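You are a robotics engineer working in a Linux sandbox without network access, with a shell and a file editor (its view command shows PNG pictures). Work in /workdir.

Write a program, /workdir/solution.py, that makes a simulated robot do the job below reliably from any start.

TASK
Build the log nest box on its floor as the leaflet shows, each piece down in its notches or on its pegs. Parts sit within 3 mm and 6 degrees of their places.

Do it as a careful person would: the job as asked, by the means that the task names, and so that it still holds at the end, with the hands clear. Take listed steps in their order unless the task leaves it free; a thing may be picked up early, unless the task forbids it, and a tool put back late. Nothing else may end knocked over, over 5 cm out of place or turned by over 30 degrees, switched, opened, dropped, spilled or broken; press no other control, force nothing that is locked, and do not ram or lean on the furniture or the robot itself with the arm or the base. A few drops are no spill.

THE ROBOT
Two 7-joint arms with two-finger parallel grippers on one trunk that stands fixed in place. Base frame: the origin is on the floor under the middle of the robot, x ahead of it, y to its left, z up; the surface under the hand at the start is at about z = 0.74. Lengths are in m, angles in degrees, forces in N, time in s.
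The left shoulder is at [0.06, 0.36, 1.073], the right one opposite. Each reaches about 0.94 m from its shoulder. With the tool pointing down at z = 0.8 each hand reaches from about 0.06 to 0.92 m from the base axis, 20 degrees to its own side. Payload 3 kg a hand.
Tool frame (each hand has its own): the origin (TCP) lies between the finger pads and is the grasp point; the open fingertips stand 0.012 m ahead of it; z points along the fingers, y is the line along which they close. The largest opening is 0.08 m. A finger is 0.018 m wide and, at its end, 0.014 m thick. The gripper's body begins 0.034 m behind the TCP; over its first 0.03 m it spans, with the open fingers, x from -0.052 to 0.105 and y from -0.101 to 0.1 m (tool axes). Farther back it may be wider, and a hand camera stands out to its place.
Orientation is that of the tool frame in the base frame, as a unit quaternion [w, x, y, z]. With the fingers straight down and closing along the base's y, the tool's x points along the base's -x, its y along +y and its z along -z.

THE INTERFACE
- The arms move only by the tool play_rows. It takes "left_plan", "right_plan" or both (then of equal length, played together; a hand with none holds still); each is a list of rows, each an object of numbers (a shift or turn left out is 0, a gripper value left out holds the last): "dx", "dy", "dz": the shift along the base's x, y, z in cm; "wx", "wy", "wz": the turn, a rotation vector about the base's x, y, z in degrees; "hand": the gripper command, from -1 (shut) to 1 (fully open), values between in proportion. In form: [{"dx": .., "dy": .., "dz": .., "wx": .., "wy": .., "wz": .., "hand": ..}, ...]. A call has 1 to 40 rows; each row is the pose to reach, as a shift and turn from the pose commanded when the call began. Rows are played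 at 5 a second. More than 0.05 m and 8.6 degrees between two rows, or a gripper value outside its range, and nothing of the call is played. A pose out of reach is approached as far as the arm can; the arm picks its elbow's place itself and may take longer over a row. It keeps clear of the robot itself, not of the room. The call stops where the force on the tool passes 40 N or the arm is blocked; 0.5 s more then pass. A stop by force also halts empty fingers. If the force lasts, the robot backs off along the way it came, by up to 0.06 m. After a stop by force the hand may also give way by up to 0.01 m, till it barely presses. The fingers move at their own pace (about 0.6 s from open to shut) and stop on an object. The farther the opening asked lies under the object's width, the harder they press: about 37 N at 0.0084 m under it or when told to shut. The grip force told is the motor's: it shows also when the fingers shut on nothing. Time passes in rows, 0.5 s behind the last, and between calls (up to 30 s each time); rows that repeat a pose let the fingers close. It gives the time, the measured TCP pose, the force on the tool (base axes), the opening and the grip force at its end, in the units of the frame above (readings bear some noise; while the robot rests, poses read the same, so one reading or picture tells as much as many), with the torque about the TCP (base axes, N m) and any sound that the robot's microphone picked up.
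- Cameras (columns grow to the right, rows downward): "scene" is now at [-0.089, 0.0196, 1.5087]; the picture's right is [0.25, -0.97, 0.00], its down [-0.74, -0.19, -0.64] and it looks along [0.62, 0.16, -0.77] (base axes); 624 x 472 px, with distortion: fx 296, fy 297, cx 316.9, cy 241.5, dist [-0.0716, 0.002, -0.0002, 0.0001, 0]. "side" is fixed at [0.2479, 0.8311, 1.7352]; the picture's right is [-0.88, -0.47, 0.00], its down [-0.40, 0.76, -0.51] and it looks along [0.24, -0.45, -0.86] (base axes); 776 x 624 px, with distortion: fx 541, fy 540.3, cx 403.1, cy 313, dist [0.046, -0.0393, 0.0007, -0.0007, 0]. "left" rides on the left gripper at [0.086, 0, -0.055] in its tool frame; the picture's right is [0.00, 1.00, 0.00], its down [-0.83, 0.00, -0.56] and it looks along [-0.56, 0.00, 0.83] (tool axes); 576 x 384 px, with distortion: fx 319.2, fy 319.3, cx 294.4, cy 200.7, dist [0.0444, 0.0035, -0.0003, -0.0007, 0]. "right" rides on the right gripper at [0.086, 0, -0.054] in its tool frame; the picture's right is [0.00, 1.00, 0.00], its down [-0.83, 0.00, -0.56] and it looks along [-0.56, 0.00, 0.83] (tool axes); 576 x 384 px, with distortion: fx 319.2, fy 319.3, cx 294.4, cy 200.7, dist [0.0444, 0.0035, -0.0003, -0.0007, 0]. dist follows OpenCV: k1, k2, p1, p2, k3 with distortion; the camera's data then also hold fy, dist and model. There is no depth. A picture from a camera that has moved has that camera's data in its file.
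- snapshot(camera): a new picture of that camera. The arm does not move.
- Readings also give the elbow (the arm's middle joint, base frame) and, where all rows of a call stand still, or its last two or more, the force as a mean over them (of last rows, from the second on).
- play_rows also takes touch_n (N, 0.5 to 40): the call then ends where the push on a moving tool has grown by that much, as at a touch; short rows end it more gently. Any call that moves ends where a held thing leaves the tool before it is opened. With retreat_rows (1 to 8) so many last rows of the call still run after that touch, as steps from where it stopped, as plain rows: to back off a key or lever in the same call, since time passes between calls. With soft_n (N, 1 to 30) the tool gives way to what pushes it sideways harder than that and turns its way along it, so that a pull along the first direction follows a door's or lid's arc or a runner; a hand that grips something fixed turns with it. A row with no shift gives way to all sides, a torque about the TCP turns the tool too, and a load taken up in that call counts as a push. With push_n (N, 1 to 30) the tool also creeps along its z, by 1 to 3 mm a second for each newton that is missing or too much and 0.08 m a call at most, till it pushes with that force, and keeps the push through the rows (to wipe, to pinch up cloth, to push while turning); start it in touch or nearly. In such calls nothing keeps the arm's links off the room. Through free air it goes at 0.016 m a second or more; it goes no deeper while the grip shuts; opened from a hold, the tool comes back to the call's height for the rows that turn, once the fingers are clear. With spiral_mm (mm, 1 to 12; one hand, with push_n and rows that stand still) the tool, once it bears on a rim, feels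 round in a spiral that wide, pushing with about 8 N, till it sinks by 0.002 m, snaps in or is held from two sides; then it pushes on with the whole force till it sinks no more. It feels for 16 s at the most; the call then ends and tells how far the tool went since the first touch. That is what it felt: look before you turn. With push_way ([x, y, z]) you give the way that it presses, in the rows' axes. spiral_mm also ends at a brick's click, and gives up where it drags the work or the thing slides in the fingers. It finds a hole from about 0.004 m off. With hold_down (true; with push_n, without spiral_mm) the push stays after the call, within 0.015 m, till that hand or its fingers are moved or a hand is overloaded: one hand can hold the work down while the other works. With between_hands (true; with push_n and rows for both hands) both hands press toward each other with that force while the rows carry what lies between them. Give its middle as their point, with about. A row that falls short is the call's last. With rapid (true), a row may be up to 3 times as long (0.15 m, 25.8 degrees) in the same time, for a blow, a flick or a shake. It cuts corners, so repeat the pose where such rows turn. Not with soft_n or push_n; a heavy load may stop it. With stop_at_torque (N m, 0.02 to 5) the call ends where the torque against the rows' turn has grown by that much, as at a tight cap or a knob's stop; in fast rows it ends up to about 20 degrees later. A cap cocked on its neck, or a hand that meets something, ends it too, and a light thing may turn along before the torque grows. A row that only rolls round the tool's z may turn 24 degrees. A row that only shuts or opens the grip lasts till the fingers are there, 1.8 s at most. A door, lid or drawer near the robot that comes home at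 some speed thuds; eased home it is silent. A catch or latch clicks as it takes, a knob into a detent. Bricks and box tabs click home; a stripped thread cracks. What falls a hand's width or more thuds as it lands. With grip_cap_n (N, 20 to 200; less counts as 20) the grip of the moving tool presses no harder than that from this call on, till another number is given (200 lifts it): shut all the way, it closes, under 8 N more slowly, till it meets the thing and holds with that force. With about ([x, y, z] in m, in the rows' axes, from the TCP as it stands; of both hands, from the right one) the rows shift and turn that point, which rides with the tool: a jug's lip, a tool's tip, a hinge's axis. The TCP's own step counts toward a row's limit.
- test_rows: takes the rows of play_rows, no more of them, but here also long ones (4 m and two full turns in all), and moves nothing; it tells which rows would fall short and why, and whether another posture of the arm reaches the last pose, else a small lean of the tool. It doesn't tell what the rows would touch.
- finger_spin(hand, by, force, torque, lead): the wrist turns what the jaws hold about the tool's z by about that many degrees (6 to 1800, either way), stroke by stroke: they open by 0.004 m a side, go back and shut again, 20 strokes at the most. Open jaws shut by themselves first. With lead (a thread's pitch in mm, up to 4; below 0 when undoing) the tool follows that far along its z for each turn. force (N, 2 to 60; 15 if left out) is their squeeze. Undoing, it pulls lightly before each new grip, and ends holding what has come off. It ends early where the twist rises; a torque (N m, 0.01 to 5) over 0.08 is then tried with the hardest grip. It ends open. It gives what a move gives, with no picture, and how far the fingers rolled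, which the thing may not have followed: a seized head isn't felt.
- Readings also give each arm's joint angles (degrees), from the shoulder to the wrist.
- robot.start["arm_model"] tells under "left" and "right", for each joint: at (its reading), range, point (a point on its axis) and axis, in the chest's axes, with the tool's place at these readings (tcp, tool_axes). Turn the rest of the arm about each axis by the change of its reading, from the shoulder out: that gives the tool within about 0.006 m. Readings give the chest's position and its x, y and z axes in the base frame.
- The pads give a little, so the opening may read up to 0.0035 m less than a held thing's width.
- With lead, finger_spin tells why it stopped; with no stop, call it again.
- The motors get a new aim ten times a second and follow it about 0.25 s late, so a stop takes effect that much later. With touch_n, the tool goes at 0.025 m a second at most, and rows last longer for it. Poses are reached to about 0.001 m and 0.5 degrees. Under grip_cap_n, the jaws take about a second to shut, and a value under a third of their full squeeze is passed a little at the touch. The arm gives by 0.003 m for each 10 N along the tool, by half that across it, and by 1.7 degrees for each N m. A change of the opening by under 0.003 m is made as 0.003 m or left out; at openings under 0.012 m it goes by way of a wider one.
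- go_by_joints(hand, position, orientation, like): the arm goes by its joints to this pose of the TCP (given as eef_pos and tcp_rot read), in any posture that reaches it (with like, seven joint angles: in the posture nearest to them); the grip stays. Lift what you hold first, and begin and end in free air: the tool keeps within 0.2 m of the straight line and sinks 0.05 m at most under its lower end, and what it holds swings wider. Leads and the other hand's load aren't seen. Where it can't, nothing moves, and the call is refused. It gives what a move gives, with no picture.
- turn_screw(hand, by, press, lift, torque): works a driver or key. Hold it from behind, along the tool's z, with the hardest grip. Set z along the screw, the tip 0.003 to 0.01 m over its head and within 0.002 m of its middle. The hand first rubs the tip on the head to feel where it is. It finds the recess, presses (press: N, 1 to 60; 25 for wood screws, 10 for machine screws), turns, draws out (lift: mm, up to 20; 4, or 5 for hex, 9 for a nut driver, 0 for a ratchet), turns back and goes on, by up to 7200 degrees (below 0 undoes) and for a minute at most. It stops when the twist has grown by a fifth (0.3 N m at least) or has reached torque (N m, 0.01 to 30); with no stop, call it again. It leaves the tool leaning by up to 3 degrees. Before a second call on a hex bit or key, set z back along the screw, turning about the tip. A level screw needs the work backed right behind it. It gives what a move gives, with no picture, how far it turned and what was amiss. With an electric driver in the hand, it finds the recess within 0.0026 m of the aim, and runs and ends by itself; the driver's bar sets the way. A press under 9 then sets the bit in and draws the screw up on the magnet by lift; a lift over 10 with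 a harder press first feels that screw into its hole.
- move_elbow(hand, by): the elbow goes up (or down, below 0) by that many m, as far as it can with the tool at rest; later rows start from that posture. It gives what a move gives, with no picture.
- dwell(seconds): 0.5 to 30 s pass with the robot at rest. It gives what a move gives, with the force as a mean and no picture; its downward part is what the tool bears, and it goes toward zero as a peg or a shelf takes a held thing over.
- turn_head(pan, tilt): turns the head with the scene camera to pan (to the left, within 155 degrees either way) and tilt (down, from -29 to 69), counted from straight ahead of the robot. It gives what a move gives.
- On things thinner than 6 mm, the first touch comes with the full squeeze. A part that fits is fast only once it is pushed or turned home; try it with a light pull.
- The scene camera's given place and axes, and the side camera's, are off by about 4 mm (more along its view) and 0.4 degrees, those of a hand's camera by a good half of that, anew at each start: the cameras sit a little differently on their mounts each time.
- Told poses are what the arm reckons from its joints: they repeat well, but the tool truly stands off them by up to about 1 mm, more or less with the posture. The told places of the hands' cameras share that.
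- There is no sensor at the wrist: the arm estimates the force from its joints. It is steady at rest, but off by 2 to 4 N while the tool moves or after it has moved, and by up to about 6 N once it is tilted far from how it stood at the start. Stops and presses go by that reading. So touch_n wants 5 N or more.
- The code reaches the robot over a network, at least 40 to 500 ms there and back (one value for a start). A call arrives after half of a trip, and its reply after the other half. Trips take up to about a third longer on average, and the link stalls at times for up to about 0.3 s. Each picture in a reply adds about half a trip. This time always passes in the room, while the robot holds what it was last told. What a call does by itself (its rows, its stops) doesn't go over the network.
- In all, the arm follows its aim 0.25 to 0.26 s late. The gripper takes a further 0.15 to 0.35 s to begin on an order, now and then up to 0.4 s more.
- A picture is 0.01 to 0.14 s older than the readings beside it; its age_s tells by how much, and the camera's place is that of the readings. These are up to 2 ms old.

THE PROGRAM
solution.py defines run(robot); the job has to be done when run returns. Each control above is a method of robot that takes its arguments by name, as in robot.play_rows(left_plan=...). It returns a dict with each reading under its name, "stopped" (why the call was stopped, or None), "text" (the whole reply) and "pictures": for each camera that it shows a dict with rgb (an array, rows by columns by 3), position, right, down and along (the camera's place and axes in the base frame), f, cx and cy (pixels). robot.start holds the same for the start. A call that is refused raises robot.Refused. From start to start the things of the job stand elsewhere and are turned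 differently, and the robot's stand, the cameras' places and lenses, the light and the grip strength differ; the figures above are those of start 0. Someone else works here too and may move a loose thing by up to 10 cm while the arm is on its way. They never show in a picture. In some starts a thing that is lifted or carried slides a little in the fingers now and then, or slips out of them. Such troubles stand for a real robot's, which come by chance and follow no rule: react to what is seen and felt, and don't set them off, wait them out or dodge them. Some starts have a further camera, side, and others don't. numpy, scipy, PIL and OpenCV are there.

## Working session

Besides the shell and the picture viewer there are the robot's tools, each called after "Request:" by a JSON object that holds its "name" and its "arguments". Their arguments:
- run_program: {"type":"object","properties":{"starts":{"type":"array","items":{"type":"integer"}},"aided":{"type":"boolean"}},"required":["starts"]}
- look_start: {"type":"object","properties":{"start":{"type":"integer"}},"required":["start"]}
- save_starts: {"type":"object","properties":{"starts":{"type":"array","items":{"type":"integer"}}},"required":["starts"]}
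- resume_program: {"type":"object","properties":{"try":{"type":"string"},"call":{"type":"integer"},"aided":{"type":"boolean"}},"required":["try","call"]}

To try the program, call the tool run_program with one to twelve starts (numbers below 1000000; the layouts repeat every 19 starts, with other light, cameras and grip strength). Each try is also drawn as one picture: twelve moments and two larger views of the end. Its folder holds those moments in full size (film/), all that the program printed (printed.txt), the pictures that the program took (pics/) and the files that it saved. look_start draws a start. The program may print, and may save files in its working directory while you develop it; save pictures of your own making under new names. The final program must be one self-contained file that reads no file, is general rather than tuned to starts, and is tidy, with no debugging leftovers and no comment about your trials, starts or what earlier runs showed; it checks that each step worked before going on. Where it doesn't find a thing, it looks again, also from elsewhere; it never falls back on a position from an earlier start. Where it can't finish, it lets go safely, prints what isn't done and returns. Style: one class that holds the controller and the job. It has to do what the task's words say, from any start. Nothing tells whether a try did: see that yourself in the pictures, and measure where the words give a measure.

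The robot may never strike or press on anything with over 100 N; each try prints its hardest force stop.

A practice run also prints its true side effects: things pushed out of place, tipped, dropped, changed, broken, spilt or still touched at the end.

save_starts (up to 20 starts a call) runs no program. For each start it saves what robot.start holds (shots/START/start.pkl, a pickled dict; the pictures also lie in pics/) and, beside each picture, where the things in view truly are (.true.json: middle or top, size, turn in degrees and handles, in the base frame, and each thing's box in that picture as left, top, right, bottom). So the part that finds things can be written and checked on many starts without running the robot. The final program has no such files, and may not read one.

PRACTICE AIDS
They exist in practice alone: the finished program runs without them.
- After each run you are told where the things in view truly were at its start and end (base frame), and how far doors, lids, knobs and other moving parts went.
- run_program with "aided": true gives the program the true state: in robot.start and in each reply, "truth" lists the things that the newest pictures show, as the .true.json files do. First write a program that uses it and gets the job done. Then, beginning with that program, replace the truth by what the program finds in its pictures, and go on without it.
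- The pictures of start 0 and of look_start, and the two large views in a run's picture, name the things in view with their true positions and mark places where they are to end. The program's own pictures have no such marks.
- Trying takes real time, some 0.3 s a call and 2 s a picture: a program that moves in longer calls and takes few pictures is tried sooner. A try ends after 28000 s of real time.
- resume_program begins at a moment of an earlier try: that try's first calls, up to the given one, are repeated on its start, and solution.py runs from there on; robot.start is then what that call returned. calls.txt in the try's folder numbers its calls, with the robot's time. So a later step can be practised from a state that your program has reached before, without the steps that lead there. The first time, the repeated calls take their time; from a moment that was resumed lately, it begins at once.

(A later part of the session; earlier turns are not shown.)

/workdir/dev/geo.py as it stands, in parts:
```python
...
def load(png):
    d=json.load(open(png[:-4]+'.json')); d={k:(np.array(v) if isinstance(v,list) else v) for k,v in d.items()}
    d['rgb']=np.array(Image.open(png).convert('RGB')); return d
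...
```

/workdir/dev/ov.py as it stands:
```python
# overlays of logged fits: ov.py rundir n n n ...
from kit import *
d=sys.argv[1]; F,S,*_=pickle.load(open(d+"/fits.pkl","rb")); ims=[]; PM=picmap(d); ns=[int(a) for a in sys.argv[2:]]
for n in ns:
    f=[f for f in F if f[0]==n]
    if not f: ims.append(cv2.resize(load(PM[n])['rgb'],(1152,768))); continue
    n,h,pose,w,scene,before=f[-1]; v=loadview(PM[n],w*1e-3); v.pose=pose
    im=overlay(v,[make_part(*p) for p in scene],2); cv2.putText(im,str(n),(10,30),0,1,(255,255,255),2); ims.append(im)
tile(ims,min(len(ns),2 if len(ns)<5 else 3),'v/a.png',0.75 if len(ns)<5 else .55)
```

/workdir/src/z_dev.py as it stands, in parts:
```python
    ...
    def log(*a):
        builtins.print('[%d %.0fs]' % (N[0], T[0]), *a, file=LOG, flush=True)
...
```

Request:
{"name": "run_program", "arguments": {"starts": [51,37,28,29], "aided": true}}

```text
start 51: the program ran to its end; ended at 1159 s after 564 calls; force stops 0; side effects: none; picture: runs/015_start51/film.png
truly, at the start (base frame, m): nest box floor middle [0.622, 0.187, 0.755], turned -90.0 degrees; long notched log middle [0.442, 0.451, 0.751], turned -89.0 degrees; long notched log middle [0.498, 0.443, 0.751], turned -96.0 degrees; short notched log middle [0.441, 0.01, 0.751], turned -89.0 degrees; short notched log middle [0.487, 0.021, 0.751], turned -91.0 degrees; long notched log middle [0.547, 0.403, 0.751], turned 89.0 degrees; long notched log middle [0.585, 0.435, 0.751], turned -90.0 degrees; short notched log middle [0.535, -0.015, 0.751], turned -90.0 degrees; short notched log middle [0.456, 0.235, 0.751], turned -118.0 degrees; long notched log middle [0.639, 0.476, 0.751], turned -84.0 degrees; long notched log middle [0.694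, 0.42, 0.751], turned -91.0 degrees; short notched log middle [0.608, -0.051, 0.751], turned -111.0 degrees; short notched log middle [0.678, -0.072, 0.751], turned -86.0 degrees; long notched log middle [0.742, 0.443, 0.751], turned -93.0 degrees; long notched log middle [0.838, 0.421, 0.751], turned -98.0 degrees; holed gable middle [0.732, -0.229, 0.771], turned -125.0 degrees
truly, at the end (base frame, m): nest box floor middle [0.622, 0.187, 0.755], turned -90.0 degrees; long notched log middle [0.67, 0.188, 0.771], turned -90.0 degrees; long notched log middle [0.67, 0.187, 0.793], turned 91.0 degrees; short notched log middle [0.621, 0.253, 0.827], turned 1.0 degrees; short notched log middle [0.623, 0.121, 0.827], turned 1.0 degrees; long notched log middle [0.574, 0.187, 0.838], turned 91.0 degrees; long notched log middle [0.67, 0.188, 0.838], turned -89.0 degrees; short notched log middle [0.621, 0.253, 0.804], turned 1.0 degrees; short notched log middle [0.623, 0.121, 0.782], turned -179.0 degrees; long notched log middle [0.574, 0.187, 0.771], turned 90.0 degrees; long notched log middle [0.574, 0.186, 0.793], turned -89.0 degrees; short notched log middle [0.622, 0.253, 0.782], turned 1.0 degrees; short notched log middle [0.623, 0.121, 0.804], turned 1.0 degrees; long notched log middle [0.67, 0.188, 0.815], turned 91.0 degrees; long notched log middle [0.574, 0.186, 0.815], turned -89.0 degrees; holed gable middle [0.621, 0.253, 0.869], turned -89.0 degrees
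[91] Step 4: the short log left the fingers.
[317] Step 16: the gable left the fingers.
[519] Step 20: the chimney left the fingers.
[564] The nest box is built.
built 20 real 3475

start 37: the program ran to its end; ended at 1241 s after 575 calls; force stops 0; side effects: none; picture: runs/015_start37/film.png
truly, at the start (base frame, m): nest box floor middle [0.568, 0.19, 0.755], turned 168.0 degrees; long notched log middle [0.435, 0.414, 0.751], turned -95.0 degrees; long notched log middle [0.494, 0.45, 0.751], turned -89.0 degrees; short notched log middle [0.438, -0.011, 0.751], turned -86.0 degrees; short notched log middle [0.512, -0.016, 0.751], turned -89.0 degrees; long notched log middle [0.543, 0.415, 0.751], turned -93.0 degrees; long notched log middle [0.593, 0.416, 0.751], turned -90.0 degrees; short notched log middle [0.589, -0.28, 0.751], turned 0.0 degrees; short notched log middle [0.809, -0.062, 0.751], turned -87.0 degrees; long notched log middle [0.64, 0.422, 0.751], turned -86.0 degrees; long notched log middle [0.69, 0.427, 0.751], turned -93.0 degrees; short notched log middle [0.629, -0.1, 0.751], turned 86.0 degrees; short notched log middle [0.702, -0.03, 0.751], turned -83.0 degrees; long notched log middle [0.74, 0.435, 0.751], turned -90.0 degrees; long notched log middle [0.871, 0.445, 0.751], turned 94.0 degrees; holed gable middle [0.523, -0.168, 0.771], turned 128.0 degrees
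truly, at the end (base frame, m): nest box floor middle [0.568, 0.19, 0.755], turned 168.0 degrees; long notched log middle [0.578, 0.237, 0.771], turned 168.0 degrees; long notched log middle [0.58, 0.236, 0.838], turned 168.0 degrees; short notched log middle [0.504, 0.203, 0.782], turned -102.0 degrees; short notched log middle [0.633, 0.176, 0.782], turned -102.0 degrees; long notched log middle [0.56, 0.142, 0.815], turned -12.0 degrees; long notched log middle [0.559, 0.142, 0.793], turned 168.0 degrees; short notched log middle [0.505, 0.203, 0.804], turned 78.0 degrees; short notched log middle [0.505, 0.203, 0.827], turned 78.0 degrees; long notched log middle [0.579, 0.236, 0.815], turned 168.0 degrees; long notched log middle [0.559, 0.143, 0.771], turned -12.0 degrees; short notched log middle [0.634, 0.175, 0.827], turned 78.0 degrees; short notched log middle [0.634, 0.176, 0.804], turned -102.0 degrees; long notched log middle [0.579, 0.236, 0.793], turned 168.0 degrees; long notched log middle [0.56, 0.142, 0.838], turned 168.0 degrees; holed gable middle [0.635, 0.175, 0.869], turned -12.0 degrees
[63] Step 2: the long log left the fingers.
[97] Step 2: the left hand met something.
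[389] Step 15: the gable left the fingers.
[527] Step 20: the chimney left the fingers.
[575] The nest box is built.
built 20 real 3596

start 28: the program ran to its end; ended at 1183 s after 485 calls; force stops 1, the hardest at 40 N; side effects: none; picture: runs/015_start28/film.png
truly, at the start (base frame, m): nest box floor middle [0.5, 0.134, 0.755], turned -169.0 degrees; long notched log middle [0.373, 0.391, 0.751], turned -84.0 degrees; long notched log middle [0.438, 0.349, 0.751], turned -95.0 degrees; short notched log middle [0.359, -0.166, 0.751], turned 101.0 degrees; short notched log middle [0.495, -0.216, 0.751], turned 175.0 degrees; long notched log middle [0.513, 0.394, 0.751], turned -102.0 degrees; long notched log middle [0.788, 0.367, 0.751], turned -86.0 degrees; short notched log middle [0.456, -0.058, 0.751], turned -62.0 degrees; short notched log middle [0.544, -0.062, 0.751], turned -88.0 degrees; long notched log middle [0.587, 0.382, 0.751], turned -94.0 degrees; long notched log middle [0.639, 0.389, 0.751], turned -91.0 degrees; short notched log middle [0.585, -0.065, 0.751], turned -90.0 degrees; short notched log middle [0.644, -0.066, 0.751], turned -101.0 degrees; long notched log middle [0.68, 0.371, 0.751], turned -89.0 degrees; long notched log middle [0.732, 0.402, 0.751], turned -93.0 degrees; holed gable middle [0.54, -0.269, 0.771], turned -92.0 degrees
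truly, at the end (base frame, m): nest box floor middle [0.5, 0.134, 0.755], turned -169.0 degrees; long notched log middle [0.373, 0.391, 0.751], turned -84.0 degrees; long notched log middle [0.509, 0.087, 0.771], turned 11.0 degrees; short notched log middle [0.565, 0.146, 0.782], turned 101.0 degrees; short notched log middle [0.495, -0.216, 0.751], turned 175.0 degrees; long notched log middle [0.491, 0.181, 0.771], turned -169.0 degrees; long notched log middle [0.788, 0.367, 0.751], turned -86.0 degrees; short notched log middle [0.435, 0.121, 0.782], turned -79.0 degrees; short notched log middle [0.544, -0.062, 0.751], turned -88.0 degrees; long notched log middle [0.509, 0.086, 0.794], turned -169.0 degrees; long notched log middle [0.639, 0.389, 0.751], turned -91.0 degrees; short notched log middle [0.629, -0.062, 0.751], turned -86.0 degrees; short notched log middle [0.435, 0.121, 0.805], turned -78.0 degrees; long notched log middle [0.68, 0.371, 0.751], turned -89.0 degrees; long notched log middle [0.491, 0.181, 0.794], turned -169.0 degrees; holed gable middle [0.54, -0.269, 0.771], turned -92.0 degrees
[105] Step 5: the long log left the fingers.
[191] Step 8: the short log left the fingers.
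[227] Step 8: the short log does not lie as expected.
[266] Step 8: the short log does not lie as expected.
[303] Step 8: the short log does not lie as expected.
[340] Step 8: the short log does not lie as expected.
[378] Step 8: the short log does not lie as expected.
[415] Step 8: the short log does not lie as expected.
[454] Step 8: the short log does not lie as expected.
[485] Not built in: short log, long log, long log, short log, short log, long log, long log, gable, gable, ridge, roof, roof, chimney.
built 7 real 2918

start 29: the program ran to its end; ended at 1178 s after 553 calls; force stops 1, the hardest at 40 N; side effects: none; picture: runs/015_start29/film.png
truly, at the start (base frame, m): nest box floor middle [0.579, 0.116, 0.755], turned 177.0 degrees; long notched log middle [0.425, 0.164, 0.751], turned -85.0 degrees; long notched log middle [0.477, 0.32, 0.751], turned -86.0 degrees; short notched log middle [0.407, -0.132, 0.751], turned -90.0 degrees; short notched log middle [0.49, -0.129, 0.751], turned -85.0 degrees; long notched log middle [0.534, 0.323, 0.751], turned -85.0 degrees; long notched log middle [0.585, 0.335, 0.751], turned -90.0 degrees; short notched log middle [0.538, -0.069, 0.751], turned -91.0 degrees; short notched log middle [0.587, -0.099, 0.751], turned -90.0 degrees; long notched log middle [0.627, 0.372, 0.751], turned -89.0 degrees; long notched log middle [0.679, 0.365, 0.751], turned -96.0 degrees; short notched log middle [0.629, -0.129, 0.751], turned -91.0 degrees; short notched log middle [0.704, -0.152, 0.751], turned -92.0 degrees; long notched log middle [0.734, 0.304, 0.751], turned -88.0 degrees; long notched log middle [0.814, 0.354, 0.751], turned -104.0 degrees; holed gable middle [0.526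, -0.361, 0.771], turned -169.0 degrees
truly, at the end (base frame, m): nest box floor middle [0.579, 0.116, 0.755], turned 177.0 degrees; long notched log middle [0.582, 0.163, 0.771], turned -3.0 degrees; long notched log middle [0.576, 0.068, 0.771], turned -3.0 degrees; short notched log middle [0.645, 0.112, 0.782], turned -93.0 degrees; short notched log middle [0.645, 0.111, 0.804], turned -93.0 degrees; long notched log middle [0.582, 0.163, 0.793], turned -3.0 degrees; long notched log middle [0.577, 0.067, 0.815], turned 176.0 degrees; short notched log middle [0.513, 0.119, 0.782], turned -93.0 degrees; short notched log middle [0.514, 0.119, 0.827], turned -93.0 degrees; long notched log middle [0.583, 0.163, 0.838], turned -4.0 degrees; long notched log middle [0.582, 0.163, 0.815], turned -4.0 degrees; short notched log middle [0.645, 0.111, 0.827], turned -94.0 degrees; short notched log middle [0.513, 0.119, 0.804], turned -93.0 degrees; long notched log middle [0.577, 0.067, 0.793], turned -3.0 degrees; long notched log middle [0.577, 0.067, 0.838], turned 176.0 degrees; holed gable middle [0.645, 0.111, 0.869], turned -4.0 degrees
[135] Step 7: the short log left the fingers.
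[289] Step 15: the right fingers did not close on their part.
[345] Step 16: the gable left the fingers.
[380] Step 16: the right fingers did not close on their part.
[475] Step 18: the roof left the fingers.
[553] The nest box is built.
built 20 real 3391
```

```bash
cd /workdir; cat > dev/ev.sh <<'E'
for d in "$@"; do echo "#### $d"; grep -E "PRINT|survey|fallen|STOP|TEST|DROP|low elbow|fetch|shove|hand_over|Traceback|Error" $d/log.txt | grep -v "changed by as much" | sed 's/the commanded pose is now the measured one//; s/(the readings are from after the stop)//; s/  */ /g; s/survey from [0-9]* \(house [0-9]*\) {[^}]*}/survey \1/' | cut -c1-200; done
E
bash dev/ev.sh runs/015_start{51,37,28,29}
```

```text
#### runs/015_start51
[39 90s] survey house 0 [0.84 0.84 0.86 0.87] 24s
[88 208s] DROP short log [ 0.608 -0.049 0.846]
[91 213s] PRINT Step 4: the short log left the fingers.
[120 254s] survey house 3 [0.81 0.83 0.86 0.87] 18s
[252 545s] == step 13 fetch left long log [0.584 0.435] -> [0.72 0.404] cost 13.1 open 38 grip [-85. 0. 4.5 0. 0. 0. ] 2s
[314 668s] DROP gable [ 0.702 -0.21 0.877]
[317 672s] PRINT Step 16: the gable left the fingers.
[348 719s] survey house 15 [0.85 0.86 0.9 0.93] 54s
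[348 719s] fallen gable [ 700.3 -216.9 750.8 -31.3 -109.2 109.2] lying 0.94
[349 719s] == step 16 hand_over right gable [ 0.7 -0.217] -> [0.46 0. ] cost 2.4 open 72 grip [ 0. -4.5 28. 90. 0. 0. ] 0s
[404 886s] == step 18 fetch left roof [0.794 0.201] -> [0.696 0.428] cost 3.3 open 30 grip [ 0. 0. 19.5 0. 0. 0. ] 1s
[417 914s] TEST left hand would fall short: row 9, 10, 11, 12, 13, 14 (row 9: the arm is stretched; short by 0.065 m and 27.0 degrees; another posture of the arm reaches the last pose)
[418 914s] TEST left hand would fall short: row 9, 10, 11, 12, 13, 14 (row 9: the arm is stretched; short by 0.076 m and 30.0 degrees; another posture of the arm reaches the last pose)
[419 914s] TEST left hand would fall short: row 9, 10, 11, 12, 13, 14 (row 9: the arm is stretched; short by 0.055 m and 25.0 degrees; another posture of the arm reaches the last pose)
[420 914s] TEST left hand would fall short: row 15, 16, 17, 18, 19, 20 (row 15: the arm is stretched; short by 0.006 m and 5.0 degrees; another posture of the arm reaches the last pose)
[421 914s] TEST left hand would fall short: row 15, 16, 17, 18, 19, 20 (row 15: the arm is stretched; short by 0.007 m and 7.0 degrees; another posture of the arm reaches the last pose)
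[422 914s] TEST left hand would fall short: row 16, 17, 18, 19, 20, 21 (row 16: the arm is stretched; short by 0.027 m and 28.0 degrees; another posture of the arm reaches the last pose)
[423 914s] TEST left hand would fall short: row 9, 10, 11, 12, 13 (row 9: the arm is stretched; short by 0.047 m and 19.0 degrees; another posture of the arm reaches the last pose)
[424 914s] TEST left hand would fall short: row 9, 10, 11, 12, 13 (row 9: the arm is stretched; short by 0.057 m and 23.0 degrees; another posture of the arm reaches the last pose)
[425 914s] TEST left hand would fall short: row 16, 17, 18, 19, 20 (row 16: the arm is stretched; short by 0.025 m and 25.0 degrees; another posture of the arm reaches the last pose)
[426 914s] TEST left hand would fall short: row 16, 17, 18, 19, 20 (row 16: the arm is stretched; short by 0.032 m and 31.0 degrees; another posture of the arm reaches the last pose)
[427 914s] TEST left hand would fall short: row 9, 10, 11, 12, 13 (row 9: the arm is stretched; short by 0.036 m and 15.0 degrees; another posture of the arm reaches the last pose)
[428 914s] TEST left hand would fall short: row 9, 10, 11, 12, 13 (row 9: the arm is stretched; short by 0.068 m and 25.0 degrees; another posture of the arm reaches the last pose)
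[429 914s] TEST left hand would fall short: row 5, 6, 7 (row 5: the arm is stretched; short by 0.052 m and 20.0 degrees; another posture of the arm reaches the last pose)
[430 914s] TEST left hand would fall short: row 16, 17, 18, 19, 20 (row 16: the arm is stretched; short by 0.021 m and 22.0 degrees; another posture of the arm reaches the last pose)
[431 914s] TEST left hand would fall short: row 16, 17, 18, 19, 20 (row 16: the arm is stretched; short by 0.035 m and 36.0 degrees; another posture of the arm reaches the last pose)
[432 914s] == step 18 fetch left roof [0.685 0.698] -> [0.672 0.668] cost 2.2 open 30 grip [ 0. 0. 19.5 0. 0. 0. ] 4s
[445 944s] TEST left hand would fall short: row 13, 14, 15, 16, 17 (row 13: the arm is stretched; short by 0.059 m and 29.0 degrees; another posture of the arm reaches the last pose)
[446 944s] TEST left hand would fall short: row 13, 14, 15, 16, 17 (row 13: the arm is stretched; short by 0.071 m and 33.0 degrees; another posture of the arm reaches the last pose)
[447 944s] TEST left hand would fall short: row 17, 18, 19, 20, 21, 22 (row 17: the arm is stretched; short by 0.005 m and 5.0 degrees; another posture of the arm reaches the last pose)
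[448 944s] TEST left hand would fall short: row 16, 17, 18, 19, 20, 21 (row 16: the arm is stretched; short by 0.007 m and 7.0 degrees; another posture of the arm reaches the last pose)
[449 944s] TEST left hand would fall short: row 13, 14, 15, 16, 17 (row 13: the arm is stretched; short by 0.047 m and 25.0 degrees; another posture of the arm reaches the last pose)
[450 944s] TEST left hand would fall short: row 17, 18, 19, 20, 21, 22 (row 17: the arm is stretched; short by 0.025 m and 28.0 degrees; another posture of the arm reaches the last pose)
[451 944s] TEST left hand would fall short: row 13, 14, 15, 16, 17 (row 13: the arm is stretched; short by 0.036 m and 17.0 degrees; another posture of the arm reaches the last pose)
[452 944s] TEST left hand would fall short: row 13, 14, 15, 16, 17 (row 13: the arm is stretched; short by 0.049 m and 22.0 degrees; another posture of the arm reaches the last pose)
[453 944s] TEST left hand would fall short: row 17, 18, 19, 20, 21 (row 17: the arm is stretched; short by 0.025 m and 25.0 degrees; another posture of the arm reaches the last pose)
[454 944s] TEST left hand would fall short: row 17, 18, 19, 20, 21 (row 17: the arm is stretched; short by 0.03 m and 31.0 degrees; another posture of the arm reaches the last pose)
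[455 944s] TEST left hand would fall short: row 13, 14, 15, 16, 17 (row 13: the arm is stretched; short by 0.026 m and 13.0 degrees; another posture of the arm reaches the last pose)
[456 944s] TEST left hand would fall short: row 6, 7, 8 (row 6: the arm is stretched; short by 0.04 m and 15.0 degrees; another posture of the arm reaches the last pose)
[457 944s] TEST left hand would fall short: row 13, 14, 15, 16, 17 (row 13: the arm is stretched; short by 0.06 m and 26.0 degrees; another posture of the arm reaches the last pose)
[458 944s] TEST left hand would fall short: row 17, 18, 19, 20, 21 (row 17: the arm is stretched; short by 0.019 m and 20.0 degrees; another posture of the arm reaches the last pose)
[459 944s] TEST left hand would fall short: row 17, 18, 19, 20, 21 (row 17: the arm is stretched; short by 0.034 m and 35.0 degrees; another posture of the arm reaches the last pose)
[460 944s] == step 18 fetch left roof [0.697 0.43 ] -> [0.648 0.428] cost 1.7 open 30 grip [ 0. 0. 19.5 0. 0. 0. ] 5s
[473 974s] TEST left hand would fall short: row 11, 12, 13, 14, 15 (row 11: the arm is stretched; short by 0.06 m and 30.0 degrees; another posture of the arm reaches the last pose)
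[474 974s] TEST left hand would fall short: row 11, 12, 13, 14, 15 (row 11: the arm is stretched; short by 0.071 m and 33.0 degrees; another posture of the arm reaches the last pose)
[475 974s] TEST left hand would fall short: row 16, 17, 18, 19, 20, 21 (row 16: the arm is stretched; short by 0.025 m and 25.0 degrees; another posture of the arm reaches the last pose)
[476 974s] TEST left hand would fall short: row 16, 17, 18, 19, 20, 21 (row 16: the arm is stretched; short by 0.03 m and 28.0 degrees; another posture of the arm reaches the last pose)
[477 974s] TEST left hand would fall short: row 6, 7 (row 6: the arm is stretched; short by 0.058 m and 23.0 degrees; another posture of the arm reaches the last pose)
[478 974s] TEST left hand would fall short: row 11, 12, 13, 14, 15 (row 11: the arm is stretched; short by 0.049 m and 26.0 degrees; another posture of the arm reaches the last pose)
[479 974s] TEST left hand would fall short: row 6 (row 6: the arm is stretched; short by 0.032 m and 12.0 degrees; another posture of the arm reaches the last pose)
[480 974s] TEST left hand would fall short: row 16, 17, 18, 19, 20 (row 16: the arm is stretched; short by 0.027 m and 27.0 degrees; another posture of the arm reaches the last pose)
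[516 1053s] DROP chimney [ 0.599 -0.234 0.852]
[519 1058s] PRINT Step 20: the chimney left the fingers.
[549 1098s] survey house 19 [0.85] 26s
[549 1098s] fallen chimney [ 643.8 -123.9 749.8 56.9 -71.9 61.4] lying 0.85
[564 1159s] PRINT The nest box is built.
#### runs/015_start37
[39 89s] survey house 0 [0.84 0.87 0.88 0.89] 24s
[60 139s] DROP long log [0.592 0.398 0.846]
[62 142s] STOP left None [0.5924, 0.3975, 0.8461] [0.5, 2.2, -1.7] 0.0321 {'heard': 'thud'}
[63 144s] PRINT Step 2: the long log left the fingers.
[92 183s] survey house 1 [0.83 0.86 0.86 0.87] 20s
[97 217s] PRINT Step 2: the left hand met something.
[128 262s] survey house 1 [0.85 0.86 0.88 0.88] 19s
[175 382s] == step 5 fetch left roof [0.764 0.215] -> [0.792 0.668] cost 7.8 open 30 grip [-15. 0. 19.5 0. 0. 0. ] 1s
[291 624s] == step 12 shove right short log [ 0.81 -0.063] -> [ 0.814 -0.122] cost 2.8 open 0 grip [-20. -2.3 25.8 -22. -22. -88. ] 2s
[298 641s] == step 12 fetch right gable [ 0.732 -0.267] -> [ 0.72 -0.34] cost 2.0 open 38 grip [ 0. 0. 51. 0. 0. 0.] 1s
[311 666s] == step 12 fetch right short log [ 0.813 -0.121] -> [ 0.552 -0.028] cost 11.2 open 38 grip [25.8 0. 7.4 0. 32. 0. ] 2s
[353 754s] == step 14 fetch left long log [0.872 0.444] -> [0.792 0.38 ] cost 19.0 open 32 grip [-18. -1.6 7.5 12. 0. 0. ] 1s
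[386 819s] DROP gable [ 0.525 -0.168 0.881]
[389 824s] PRINT Step 15: the gable left the fingers.
[418 868s] survey house 14 [0.84 0.91 0.91 0.92] 43s
[418 868s] fallen gable [ 534.1 -189.4 751.1 88.6 18.6 18.6] lying 0.91
[420 902s] == step 15 hand_over left gable [ 0.534 -0.189] -> [0.46 0. ] cost 2.0 open 72 grip [ 0. 4.5 28. -90. 0. 0. ] 0s
[524 1136s] DROP chimney [ 0.508 -0.328 0.852]
[527 1140s] PRINT Step 20: the chimney left the fingers.
[557 1180s] survey house 19 [0.81] 23s
[557 1180s] fallen chimney [ 470. -297.6 750.5 42.7 -78.2 45.8] lying 0.81
[575 1241s] PRINT The nest box is built.
#### runs/015_start28
[39 104s] survey house 0 [0.81 0.83 0.83 0.84] 22s
[105 278s] STOP left stopped in row 5 (left hand): the force on the tool passed its limit at 40 N ; [0.5848, 0.364, 0.7733] [-1.4, 0.3, 0.7] 0.0139 {}
[105 278s] PRINT Step 5: the long log left the fingers.
[136 332s] survey house 4 [0.81 0.83 0.83 0.84] 18s
[188 481s] DROP short log [ 0.584 -0.061 0.846]
[190 485s] STOP left None [0.5836, -0.061, 0.8458] [-1.8, -0.2, 0.9] 0.032 {'heard': 'thud'}
[191 487s] PRINT Step 8: the short log left the fingers.
[220 539s] survey house 7 [0.81 0.83 0.85 0.85] 17s
[220 539s] fallen short log [606.2 -65.2 751.1 69. 69.7 69.7] lying 0.90
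[221 539s] == step 8 shove right short log [ 0.606 -0.065] -> [ 0.643 -0.065] cost -1.8 open 0 grip [-64. 23. 0. -69.3 -69.3 -69.3] 1s
[227 575s] PRINT Step 8: the short log does not lie as expected.
[257 628s] survey house 7 [0.82 0.84 0.85 0.87] 16s
[257 628s] fallen short log [606.4 -65.2 751. 69.1 69.7 69.7] lying 0.89
[260 650s] == step 8 shove right short log [ 0.606 -0.065] -> [ 0.643 -0.065] cost -1.9 open 0 grip [-64. 23. 0. -69.3 -69.3 -69.3] 1s
[266 667s] PRINT Step 8: the short log does not lie as expected.
[296 720s] survey house 7 [0.8 0.82 0.84 0.86] 17s
[296 720s] fallen short log [607.6 -64.4 751.2 68.7 70.3 70.3] lying 0.89
[297 720s] == step 8 shove right short log [ 0.608 -0.064] -> [ 0.645 -0.064] cost -1.7 open 0 grip [-64. 23. 0. -69.3 -69.3 -69.3] 1s
[303 755s] PRINT Step 8: the short log does not lie as expected.
[333 808s] survey house 7 [0.81 0.84 0.84 0.86] 16s
[333 808s] fallen short log [607.8 -64.4 751.1 68.7 70.3 70.3] lying 0.90
[334 808s] == step 8 shove right short log [ 0.608 -0.064] -> [ 0.645 -0.064] cost -1.7 open 0 grip [-64. 23. 0. -69.3 -69.3 -69.3] 1s
[340 843s] PRINT Step 8: the short log does not lie as expected.
[371 897s] survey house 7 [0.82 0.83 0.86 0.86] 17s
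[371 897s] fallen short log [615.8 -63.4 751.1 68.2 71. 71. ] lying 0.90
[372 897s] == step 8 shove right short log [ 0.616 -0.063] -> [ 0.653 -0.062] cost -0.4 open 0 grip [-64. 23. 0. -69.3 -69.3 -69.3] 1s
[378 933s] PRINT Step 8: the short log does not lie as expected.
[408 986s] survey house 7 [0.81 0.84 0.85 0.86] 16s
[408 986s] fallen short log [622.7 -62.7 750.9 67.8 71.5 71.5] lying 0.91
[409 986s] == step 8 shove right short log [ 0.623 -0.063] -> [ 0.66 -0.061] cost 0.9 open 0 grip [-64. 23. -0. -69.3 -69.3 -69.3] 1s
[415 1020s] PRINT Step 8: the short log does not lie as expected.
[445 1073s] survey house 7 [0.81 0.83 0.86 0.86] 16s
[445 1073s] fallen short log [623.3 -63.1 751.1 67.8 71.6 71.5] lying 0.91
[448 1094s] == step 8 shove right short log [ 0.623 -0.063] -> [ 0.66 -0.061] cost 1.1 open 0 grip [-64. 23. -0. -69.3 -69.3 -69.3] 1s
[454 1112s] PRINT Step 8: the short log does not lie as expected.
[484 1165s] survey house 7 [0.81 0.83 0.85 0.86] 15s
[484 1165s] fallen short log [627.2 -62.7 751.1 67.5 72. 72. ] lying 0.91
[485 1183s] PRINT Not built in: short log, long log, long log, short log, short log, long log, long log, gable, gable, ridge, roof, roof, chimney.
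#### runs/015_start29
[39 90s] survey house 0 [0.8 0.81 0.82 0.83] 24s
[132 293s] DROP short log [ 0.488 -0.127 0.845]
[135 298s] PRINT Step 7: the short log left the fingers.
[164 340s] survey house 6 [0.81 0.84 0.85 0.85] 19s
[289 625s] STOP right stopped in row 1 (right hand): the force on the tool passed its limit at 40 N ; [0.5246, -0.3631, 0.7913] [-0.3, -0.2, 0.3] 0.0218 {}
[289 625s] PRINT Step 15: the right fingers did not close on their part.
[321 669s] survey house 14 [0.8 0.85 0.85 0.87] 14s
[342 727s] DROP gable [ 0.788 -0.369 0.881]
[345 732s] PRINT Step 16: the gable left the fingers.
[375 772s] survey house 15 [0.82 0.86 0.88 0.91] 46s
[375 772s] fallen gable [ 827. -353.5 750.9 58.3 84.1 84.1] lying 0.91
[376 772s] == step 16 hand_over right gable [ 0.827 -0.353] -> [0.46 0. ] cost 5.6 open 72 grip [-0.3 -6.1 28. 89.6 -9.4 -9.4] 0s
[380 812s] PRINT Step 16: the right fingers did not close on their part.
[412 858s] survey house 15 [0.8 0.84 0.87 0.91] 43s
[412 858s] fallen gable [ 823.2 -353.6 750.9 59.2 83.1 83.1] lying 0.91
[413 858s] == step 16 hand_over right gable [ 0.823 -0.354] -> [0.46 0. ] cost 5.1 open 72 grip [-0.3 -6.1 28. 89.6 -9.4 -9.4] 0s
[472 1025s] DROP roof [0.516 0.626 0.85 ]
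[475 1030s] PRINT Step 18: the roof left the fingers.
[505 1070s] survey house 17 [0.85 0.88 0.9 ] 10s
[553 1178s] PRINT The nest box is built.
```

```bash
cd /workdir && cat > dev/tl.py <<'E'
import pickle,sys,numpy as np
F,S,TR,TO=pickle.load(open(sys.argv[1]+'/fits.pkl','rb'))
for r in sys.argv[2:]:
    a,b=map(int,r.split('-'))
    for n in range(a,b+1):
        if n in TO: h,p,q,w,f,j=TO[n]; print(n,h[0],p,'w',w,'F',f,j)
E
python3 dev/tl.py runs/015_start28 222-227 261-265 298-302 335-339 103-105; grep -E "^\[(22[3-7]|33[6-9]|340) " runs/015_start28/log.txt | cut -c1-200; echo; python3 dev/tl.py runs/015_start29 378-381 287-289; python3 dev/tl.py runs/015_start37 94-98 293-297;  grep -E "^\[(9[3-9]|129|13[0-3]) " runs/015_start37/log.txt | cut -c1-220; grep -A12 "^\[48[0-9].*== step" runs/015_start51/log.txt | cut -c1-200 | head -16
```

```text
222 r [0.6077, -0.1297, 0.8642] w 0.0 F [-3.7, -1.2, 1.1] [1.0, 26.6, 22.1, 117.5, -16.1, 38.6, 33.5]
224 r [0.6066, -0.129, 0.7745] w 0.0 F [-3.1, -0.6, 3.2] [3.7, 37.8, 18.3, 115.2, -22.1, 30.5, 37.0]
225 r [0.6434, -0.1285, 0.7721] w 0.0 F [-6.8, -1.3, 2.8] [3.8, 42.1, 17.9, 107.1, -21.3, 34.2, 34.6]
226 r [0.6439, -0.1288, 0.8627] w 0.0 F [-2.4, -1.9, -0.3] [1.2, 31.7, 21.6, 109.3, -16.5, 42.3, 31.5]
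261 r [0.6072, -0.1285, 0.8643] w 0.0 F [-7.0, -1.4, 0.4] [15.8, 24.9, 7.2, 117.8, -5.2, 37.7, 26.1]
263 r [0.6077, -0.1297, 0.7745] w 0.0 F [-5.1, 2.3, 4.2] [17.0, 36.0, 5.5, 115.9, -6.9, 28.4, 27.2]
264 r [0.6442, -0.1288, 0.7716] w 0.0 F [-6.1, -1.0, 2.3] [15.9, 40.4, 5.6, 107.9, -6.5, 31.8, 25.1]
265 r [0.6437, -0.1295, 0.862] w 0.0 F [-4.3, -1.2, 0.6] [14.9, 29.7, 6.9, 110.1, -4.9, 40.4, 24.0]
298 r [0.6097, -0.1287, 0.8641] w 0.0 F [-3.2, -1.4, 1.7] [13.8, 25.4, 9.1, 117.1, -6.1, 38.1, 25.3]
300 r [0.6095, -0.1282, 0.7746] w 0.0 F [-5.6, -0.1, 2.3] [14.2, 36.4, 8.1, 115.5, -10.1, 28.5, 28.5]
301 r [0.6454, -0.1281, 0.7722] w 0.0 F [-4.3, -0.9, 1.7] [13.5, 40.8, 8.1, 107.1, -9.5, 33.0, 26.6]
302 r [0.6461, -0.1284, 0.862] w 0.0 F [-2.2, -0.7, 2.2] [12.2, 30.4, 9.9, 109.0, -7.3, 41.5, 25.1]
335 r [0.6091, -0.127, 0.8642] w 0.0 F [-4.8, -0.8, 0.9] [9.4, 25.7, 13.8, 117.2, -10.2, 38.0, 28.5]
337 r [0.6099, -0.1291, 0.7746] w 0.0 F [-4.7, -1.0, 2.4] [11.3, 36.8, 10.9, 115.1, -12.7, 29.3, 29.7]
338 r [0.6464, -0.1275, 0.7724] w 0.0 F [-6.3, -2.0, 0.7] [11.7, 41.0, 10.0, 107.1, -12.7, 32.7, 29.1]
339 r [0.6457, -0.1275, 0.8624] w 0.0 F [-4.6, -1.4, -0.6] [10.1, 30.4, 12.2, 109.4, -9.8, 41.0, 27.2]
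103 l [0.5847, 0.3643, 0.7554] w 0.032 F [-0.1, 1.9, 1.9] [8.6, 31.8, -7.5, 129.6, 12.5, 19.3, 75.9]
104 l [0.5846, 0.3643, 0.7554] w 0.0211 F [-0.2, 2.0, 2.0] [8.7, 31.8, -7.6, 129.6, 12.4, 19.3, 76.0]
105 l [0.5848, 0.364, 0.7733] w 0.0139 F [-1.4, 0.3, 0.7] [9.6, 29.1, -8.5, 130.5, 11.7, 20.9, 76.5]
[223 563s]    fit short log [ 0.2  0.3  0.3 -0.  -0.1  0. ] like 0.93 agr 0.94 amt 232 rolled 0.59
[227 575s]    fit short log [ 3.3 -4.1  0.  -0.  -0.  -0. ] like 0.17 agr 0.18 amt 255 rolled 0.16
[227 575s] PRINT Step 8: the short log does not lie as expected.
[336 830s]    fit short log [ 0.2  0.4  0.2 -0.  -0.1  0. ] like 0.93 agr 0.94 amt 231 rolled 0.58
[340 843s]    fit short log [-0.4  0.8 -0.1 -0.   0.   1.3] like 0.23 agr 0.24 amt 255 rolled 0.21
[340 843s] PRINT Step 8: the short log does not lie as expected.

379 r [0.8534, -0.3448, 0.7579] w 0.0722 F [0.3, -0.9, 0.0] [4.3, 71.5, -2.3, 51.3, -11.0, 54.4, 79.4]
380 r [0.8534, -0.3449, 0.7578] w 0.0608 F [-0.3, -1.3, -0.2] [4.3, 71.4, -2.3, 51.4, -11.1, 54.3, 79.4]
381 r [0.8534, -0.3449, 0.7577] w 0.0718 F [0.1, -1.4, 0.0] [4.3, 71.4, -2.3, 51.4, -11.1, 54.3, 79.4]
288 r [0.5248, -0.3632, 0.791] w 0.0382 F [-0.9, -0.2, 0.9] [-3.6, 20.1, 2.6, 143.0, -4.0, 16.8, 81.3]
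289 r [0.5246, -0.3631, 0.7913] w 0.0218 F [-0.3, -0.2, 0.3] [-3.7, 20.1, 2.7, 143.0, -3.8, 17.0, 81.2]
95 l [0.545, 0.4326, 0.8445] w 0.0323 F [0.1, 1.0, 0.1] [6.2, 14.8, -13.8, 139.2, 8.0, 26.8, -107.0]
97 l [0.545, 0.4328, 0.7743] w 0.0323 F [2.1, -1.3, -1.2] [4.2, 25.9, -10.4, 136.9, 14.9, 18.2, -112.0]
98 l [0.545, 0.4328, 0.7744] w 0.0323 F [2.2, -1.4, -1.2] [4.2, 25.9, -10.4, 137.0, 15.0, 18.2, -112.1]
294 r [0.8145, -0.0829, 0.7773] w 0.0 F [0.5, -1.4, 1.6] [24.5, 60.9, -6.0, 77.4, -13.7, 15.4, 31.9]
295 r [0.8183, -0.1404, 0.7774] w 0.0 F [0.6, 1.9, 2.7] [18.5, 58.3, -3.6, 82.6, -13.9, 12.3, 26.3]
296 r [0.7762, -0.1452, 0.8549] w 0.0 F [-1.4, 0.3, 2.4] [20.3, 42.5, -4.7, 99.2, -14.6, 11.8, 27.4]
[94 208s] == step 2 build_in left long log [0.544 0.415] -> [0.56  0.142] cost 8.3 open 32 grip [-18.    0.    4.5   0.    0.    0. ] 3s
[96 213s]    fit long log [ 0.6 -0.5  0.4 -0.  -0.   0. ] like 0.86 agr 0.87 amt 285 rolled 0.65
[97 217s] STOP left stopped in row 16 (left hand): the force on the tool changed by as much as was asked; the commanded pose now lies on the row's line, as far along as the tool got [0.545, 0.4328, 0.7743] [2.1, -1.3, -1
[97 217s] PRINT Step 2: the left hand met something.
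[130 288s] UNWIND right [-20.3, -20.9, -19.9, 135.6, -5.8, 80.3, 5.9]
[131 288s] == step 2 build_in left long log [0.691 0.426] -> [0.56  0.142] cost 8.9 open 32 grip [-18.    0.    4.5   0.    0.    0. ] 2s
[133 293s]    fit long log [ 0.3 -0.2  0.  -0.   0.  -0.1] like 0.85 agr 0.87 amt 284 rolled 0.66
[481 974s] == step 18 build_in left roof [0.65  0.428] -> [0.674 0.188] cost 16.5 open 30 grip [-26.2   0.   22.4   0.   32.    0. ] 2s
[483 979s]    fit roof [-0.2  0.1 -0.1 -0.  -0.   0.1] like 0.97 agr 0.97 amt 253 
[488 993s]    search roof [ 2.1  0.5 -0.5 -0.1 -0.5 -0.4] agr 0.95
[488 993s]    fit floor [-0.9  0.5  0.  -0.  -0.   0. ] like 0.00 agr 1.00 amt 3 
[490 995s]    search roof [ 1.8  0.3  2.  -0.4 -1.2 -0.1] agr 0.91
[490 995s]    fit floor [ 0.7  0.3  1.4 -0.   0.  -0.2] like 1.00 agr 0.91 amt 142 
[491 998s]    lower short 2.08 dF [ 2.6 -0.4  4.5] w 0.0136 err [-0.1  0.5  2.1 -0.2  0.1  0.1]
[494 1003s]    fit floor [-0.  -0.1  0.6 -0.  -0.  -0. ] like 0.72 agr 0.82 amt 357 
[494 1003s]    fit roof [ 0.2 -0.3  0.   0.1  0.3  0.3] like 0.97 agr 0.98 amt 245 
[495 1003s] == step 19 build_in left roof [0.673 0.668] -> [0.568 0.187] cost 6.4 open 30 grip [ 0.   0.  19.5  0.   0.   0. ] 0s
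[497 1007s]    fit roof [ 0.   0.1 -0.  -0.  -0.  -0. ] like 0.91 agr 0.95 amt 258 
[502 1023s]    search roof [-1.1 -0.7  1.1 -0.  -0.4  0.1] agr 0.95
[502 1023s]    fit floor [0. 0. 0. 0. 0. 0.] like 0.00 agr 0.00 amt 0 
```

```bash
cd /workdir && python3 dev/ov.py runs/015_start28 223 227 336 340; cat exp/e12.py | head -70
```

```text
def run(robot):
    import traceback
    job = NestBoxBuilder(robot)
    LOG = open('log.txt', 'w')
    def log(*a): print(*a, file=LOG, flush=True)
    def joints(h): return np.round(job.readings[h + '_joint angles']).astype(int).tolist(), job.readings[h + '_elbow']
    real = job.travel
    def travel(h, goal, opening=None):
        real(h, goal, opening); log('travel', h, job.polar(h, goal).round(2), *joints(h))
    job.travel = travel
    def truth(h, at):
        o = robot.snapshot(camera=h); th = o['truth']
        th = th['things'] if isinstance(th, dict) and 'things' in th else th
        if isinstance(th, dict): th = sum((v['things'] if isinstance(v, dict) else v for v in th.values()), [])
        t = min(th, key=lambda t: norm(np.array(t['centre'][:2]) - at[:2])); log('truth', {k: v for k, v in t.items() if k != 'box'})
    try:
        job.survey()
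        for h in HANDS:
            job.park(h); T = job.tool(h); log('park', h, *joints(h))
            s = np.sign(job.shoulders[h][1])
            o = robot.go_by_joints(hand=h, position=job.readings[h + '_eef_pos'], orientation=job.readings[h + '_tcp_rot'], like=[0, -21, 0, 136, 0, 80, 0]); job.readings = o
            log('gbj', h, *joints(h), o['time'], apart(T, job.tool(h)), o['text'][:200])
        cloud = cloud_of(job.scene())
        def shove(part, local, way, yaw, press, profile):
            best = None
            for h in HANDS:
                for turn in (0, 180):
                    tool = part.pose @ frame(*np.multiply(local, MM), yaw + turn) @ frame(z=12 * MM) @ DOWN
                    c = job.strain(h, tool)
                    if gap_to(cloud_of(without(job.scene(), part)), tool, hand_boxes(0, 0)) > 2 and (best is None or c < best[0]): best = (c, h, tool)
            if best is None: log('no way'); return
            _, h, tool = best
            job.park(HANDS[h == 'left']); job.travel(h, raised(tool, 70), 0); truth(h, part.pose[:3, 3])
            f0 = np.array(job.readings[h + '_force'])
            job.play(h, [raised(tool, z) for z in (50, 30, 15, 8, 4, 1, -press, -press)])
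            log('pressed', (job.readings[h + '_force'] - f0).round(1), (job.tool(h) - tool)[:3, 3].round(4))
            w = part.pose[:3, :3] @ np.multiply(way, MM)
            job.play(h, [frame(*w * k) @ raised(tool, -press + profile * np.sin(np.pi * k)) for k in np.linspace(0, 1, 13)])
            log('dragged', (job.readings[h + '_force'] - f0).round(1), (job.tool(h) - tool)[:3, 3].round(4), w.round(4), job.readings['stopped'])
            job.withdraw(h); truth(h, part.pose[:3, 3]); job.set_fingers(h, 80); job.look(h)
        def room(part, way):
            moved = make_part(part.kind, part.pose @ frame(*np.multiply(way, MM)))
            return cKDTree(cloud_of(without(job.scene(), part))).query(cloud_of([moved]))[0].min()
        for kind, local, ways, yaw, press, profile in (("long log", (0, 0, 11), [(0, 37, 0), (0, -37, 0)], 0, 2, 2.7), ("short log", (0, 0, 11), [(0, 37, 0), (0, -37, 0)], 90, 2, 2.7),
                ("short log", (0, 0, 11), [(40, 0, 0), (-40, 0, 0)], 90, 2, 0), ("roof", (0, 0, 19.5), [(0, 40, 0), (0, -40, 0), (40, 0, 0), (-40, 0, 0)], 90, 2, 0)):
            part, way = max(((p, w) for p in job.loose if p.kind == kind and not hasattr(p, 'used') for w in ways), key=lambda pw: room(*pw))
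            part.used = 1; log('shove', kind, way, 'room', room(part, way))
            back = -np.array(way) / 37 * 9 * (profile > 0)
            shove(part, np.add(local, back), way, yaw, press, profile)
    except Exception: log(traceback.format_exc())
```

View /workdir/v/a.png

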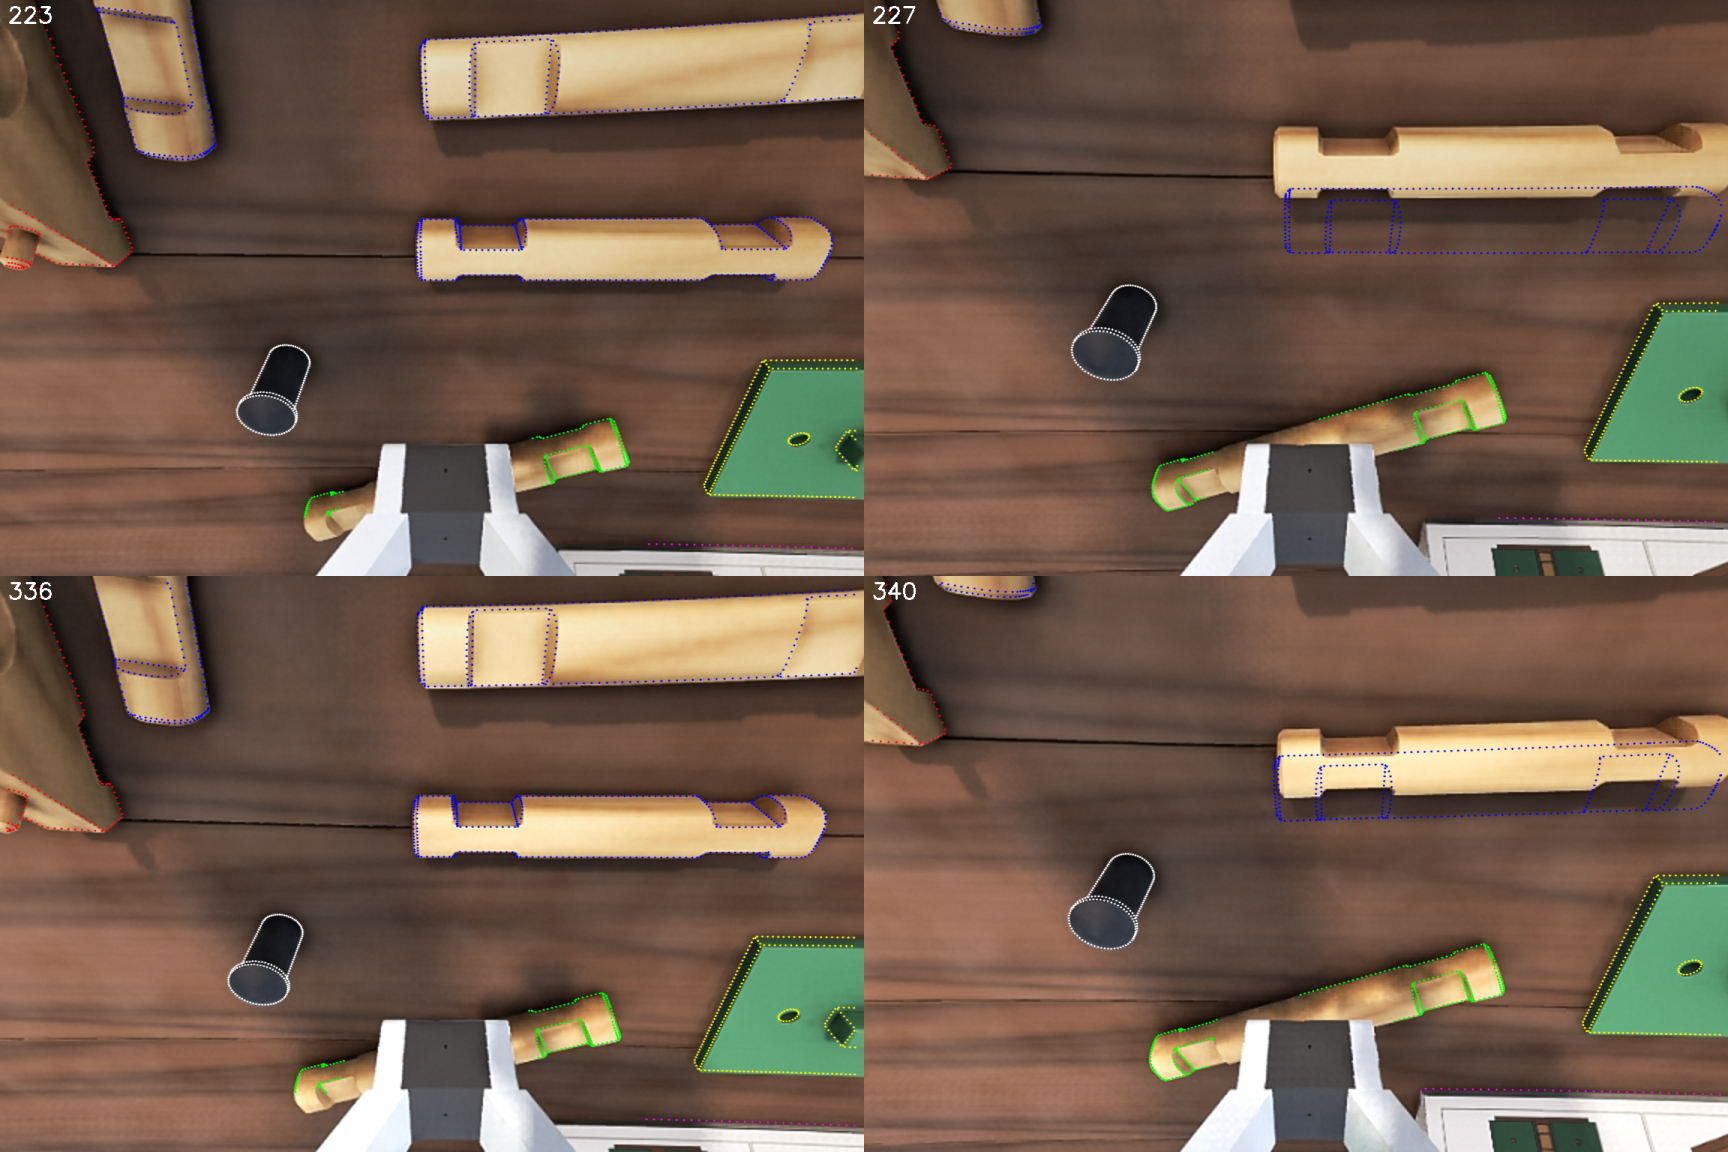

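```bash
cd /workdir && cat > dev/tr.py <<'E'
import pickle,sys,numpy as np
F,S,TR,TO=pickle.load(open(sys.argv[1]+'/fits.pkl','rb')); x,y,r=map(float,sys.argv[2].split(','))
for n in map(int,sys.argv[3:]):
    k=max(m for m in TR if m<=n); print(k,[(t['name'][:5],t['centre'],t['yaw'],t['tilt']) for t in TR[k] if np.hypot(t['centre'][0]-x,t['centre'][1]-y)<r])
E
python3 dev/tr.py runs/015_start37 .545,.42,.12 96 128 133;  python3 dev/tr.py runs/015_start28 .585,.38,.1 102 136; grep -E "^\[(10[0-5]) " runs/015_start28/log.txt | cut -c1-200;  grep -c "passed its limit" runs/*/log.txt | grep -v ":0"; grep -h "passed its limit" runs/010*/log.txt | cut -c1-90 | head
```

```text
96 [('long ', [0.494, 0.45, 0.751], -89.0, 0), ('long ', [0.543, 0.415, 0.751], -93.0, 0), ('long ', [0.605, 0.416, 0.751], -91.0, 0), ('long ', [0.64, 0.422, 0.751], -86.0, 0)]
128 [('long ', [0.494, 0.45, 0.751], -89.0, 0), ('long ', [0.53, 0.483, 0.751], -93.0, 0), ('long ', [0.605, 0.416, 0.751], -91.0, 0), ('long ', [0.64, 0.422, 0.751], -86.0, 0)]
133 [('long ', [0.494, 0.45, 0.751], -89.0, 0), ('long ', [0.53, 0.483, 0.751], -93.0, 0), ('long ', [0.605, 0.416, 0.751], -91.0, 0), ('long ', [0.64, 0.422, 0.751], -86.0, 0)]
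102 [('long ', [0.587, 0.382, 0.751], -94.0, 0), ('long ', [0.639, 0.389, 0.751], -91.0, 0), ('long ', [0.68, 0.371, 0.751], -89.0, 0)]
136 [('long ', [0.587, 0.382, 0.751], -94.0, 0), ('long ', [0.639, 0.389, 0.751], -91.0, 0), ('long ', [0.68, 0.371, 0.751], -89.0, 0)]
[100 259s] == step 5 build_in left long log [0.586 0.381] -> [0.508 0.087] cost 8.0 open 32 grip [-18.    0.    4.5   0.    0.    0. ] 3s
[102 269s]    fit long log [ 0.5  0.3  0.1 -0.   0.   0. ] like 0.87 agr 0.89 amt 285 rolled 0.63
[105 278s] STOP left stopped in row 5 (left hand): the force on the tool passed its limit at 40 N (the readings are from after the stop); the commanded pose is now the measured one [0.5848, 0.364, 0.7
[105 278s] PRINT Step 5: the long log left the fingers.
runs/014_start32/log.txt:1
runs/015_start28/log.txt:1
runs/015_start29/log.txt:1
```

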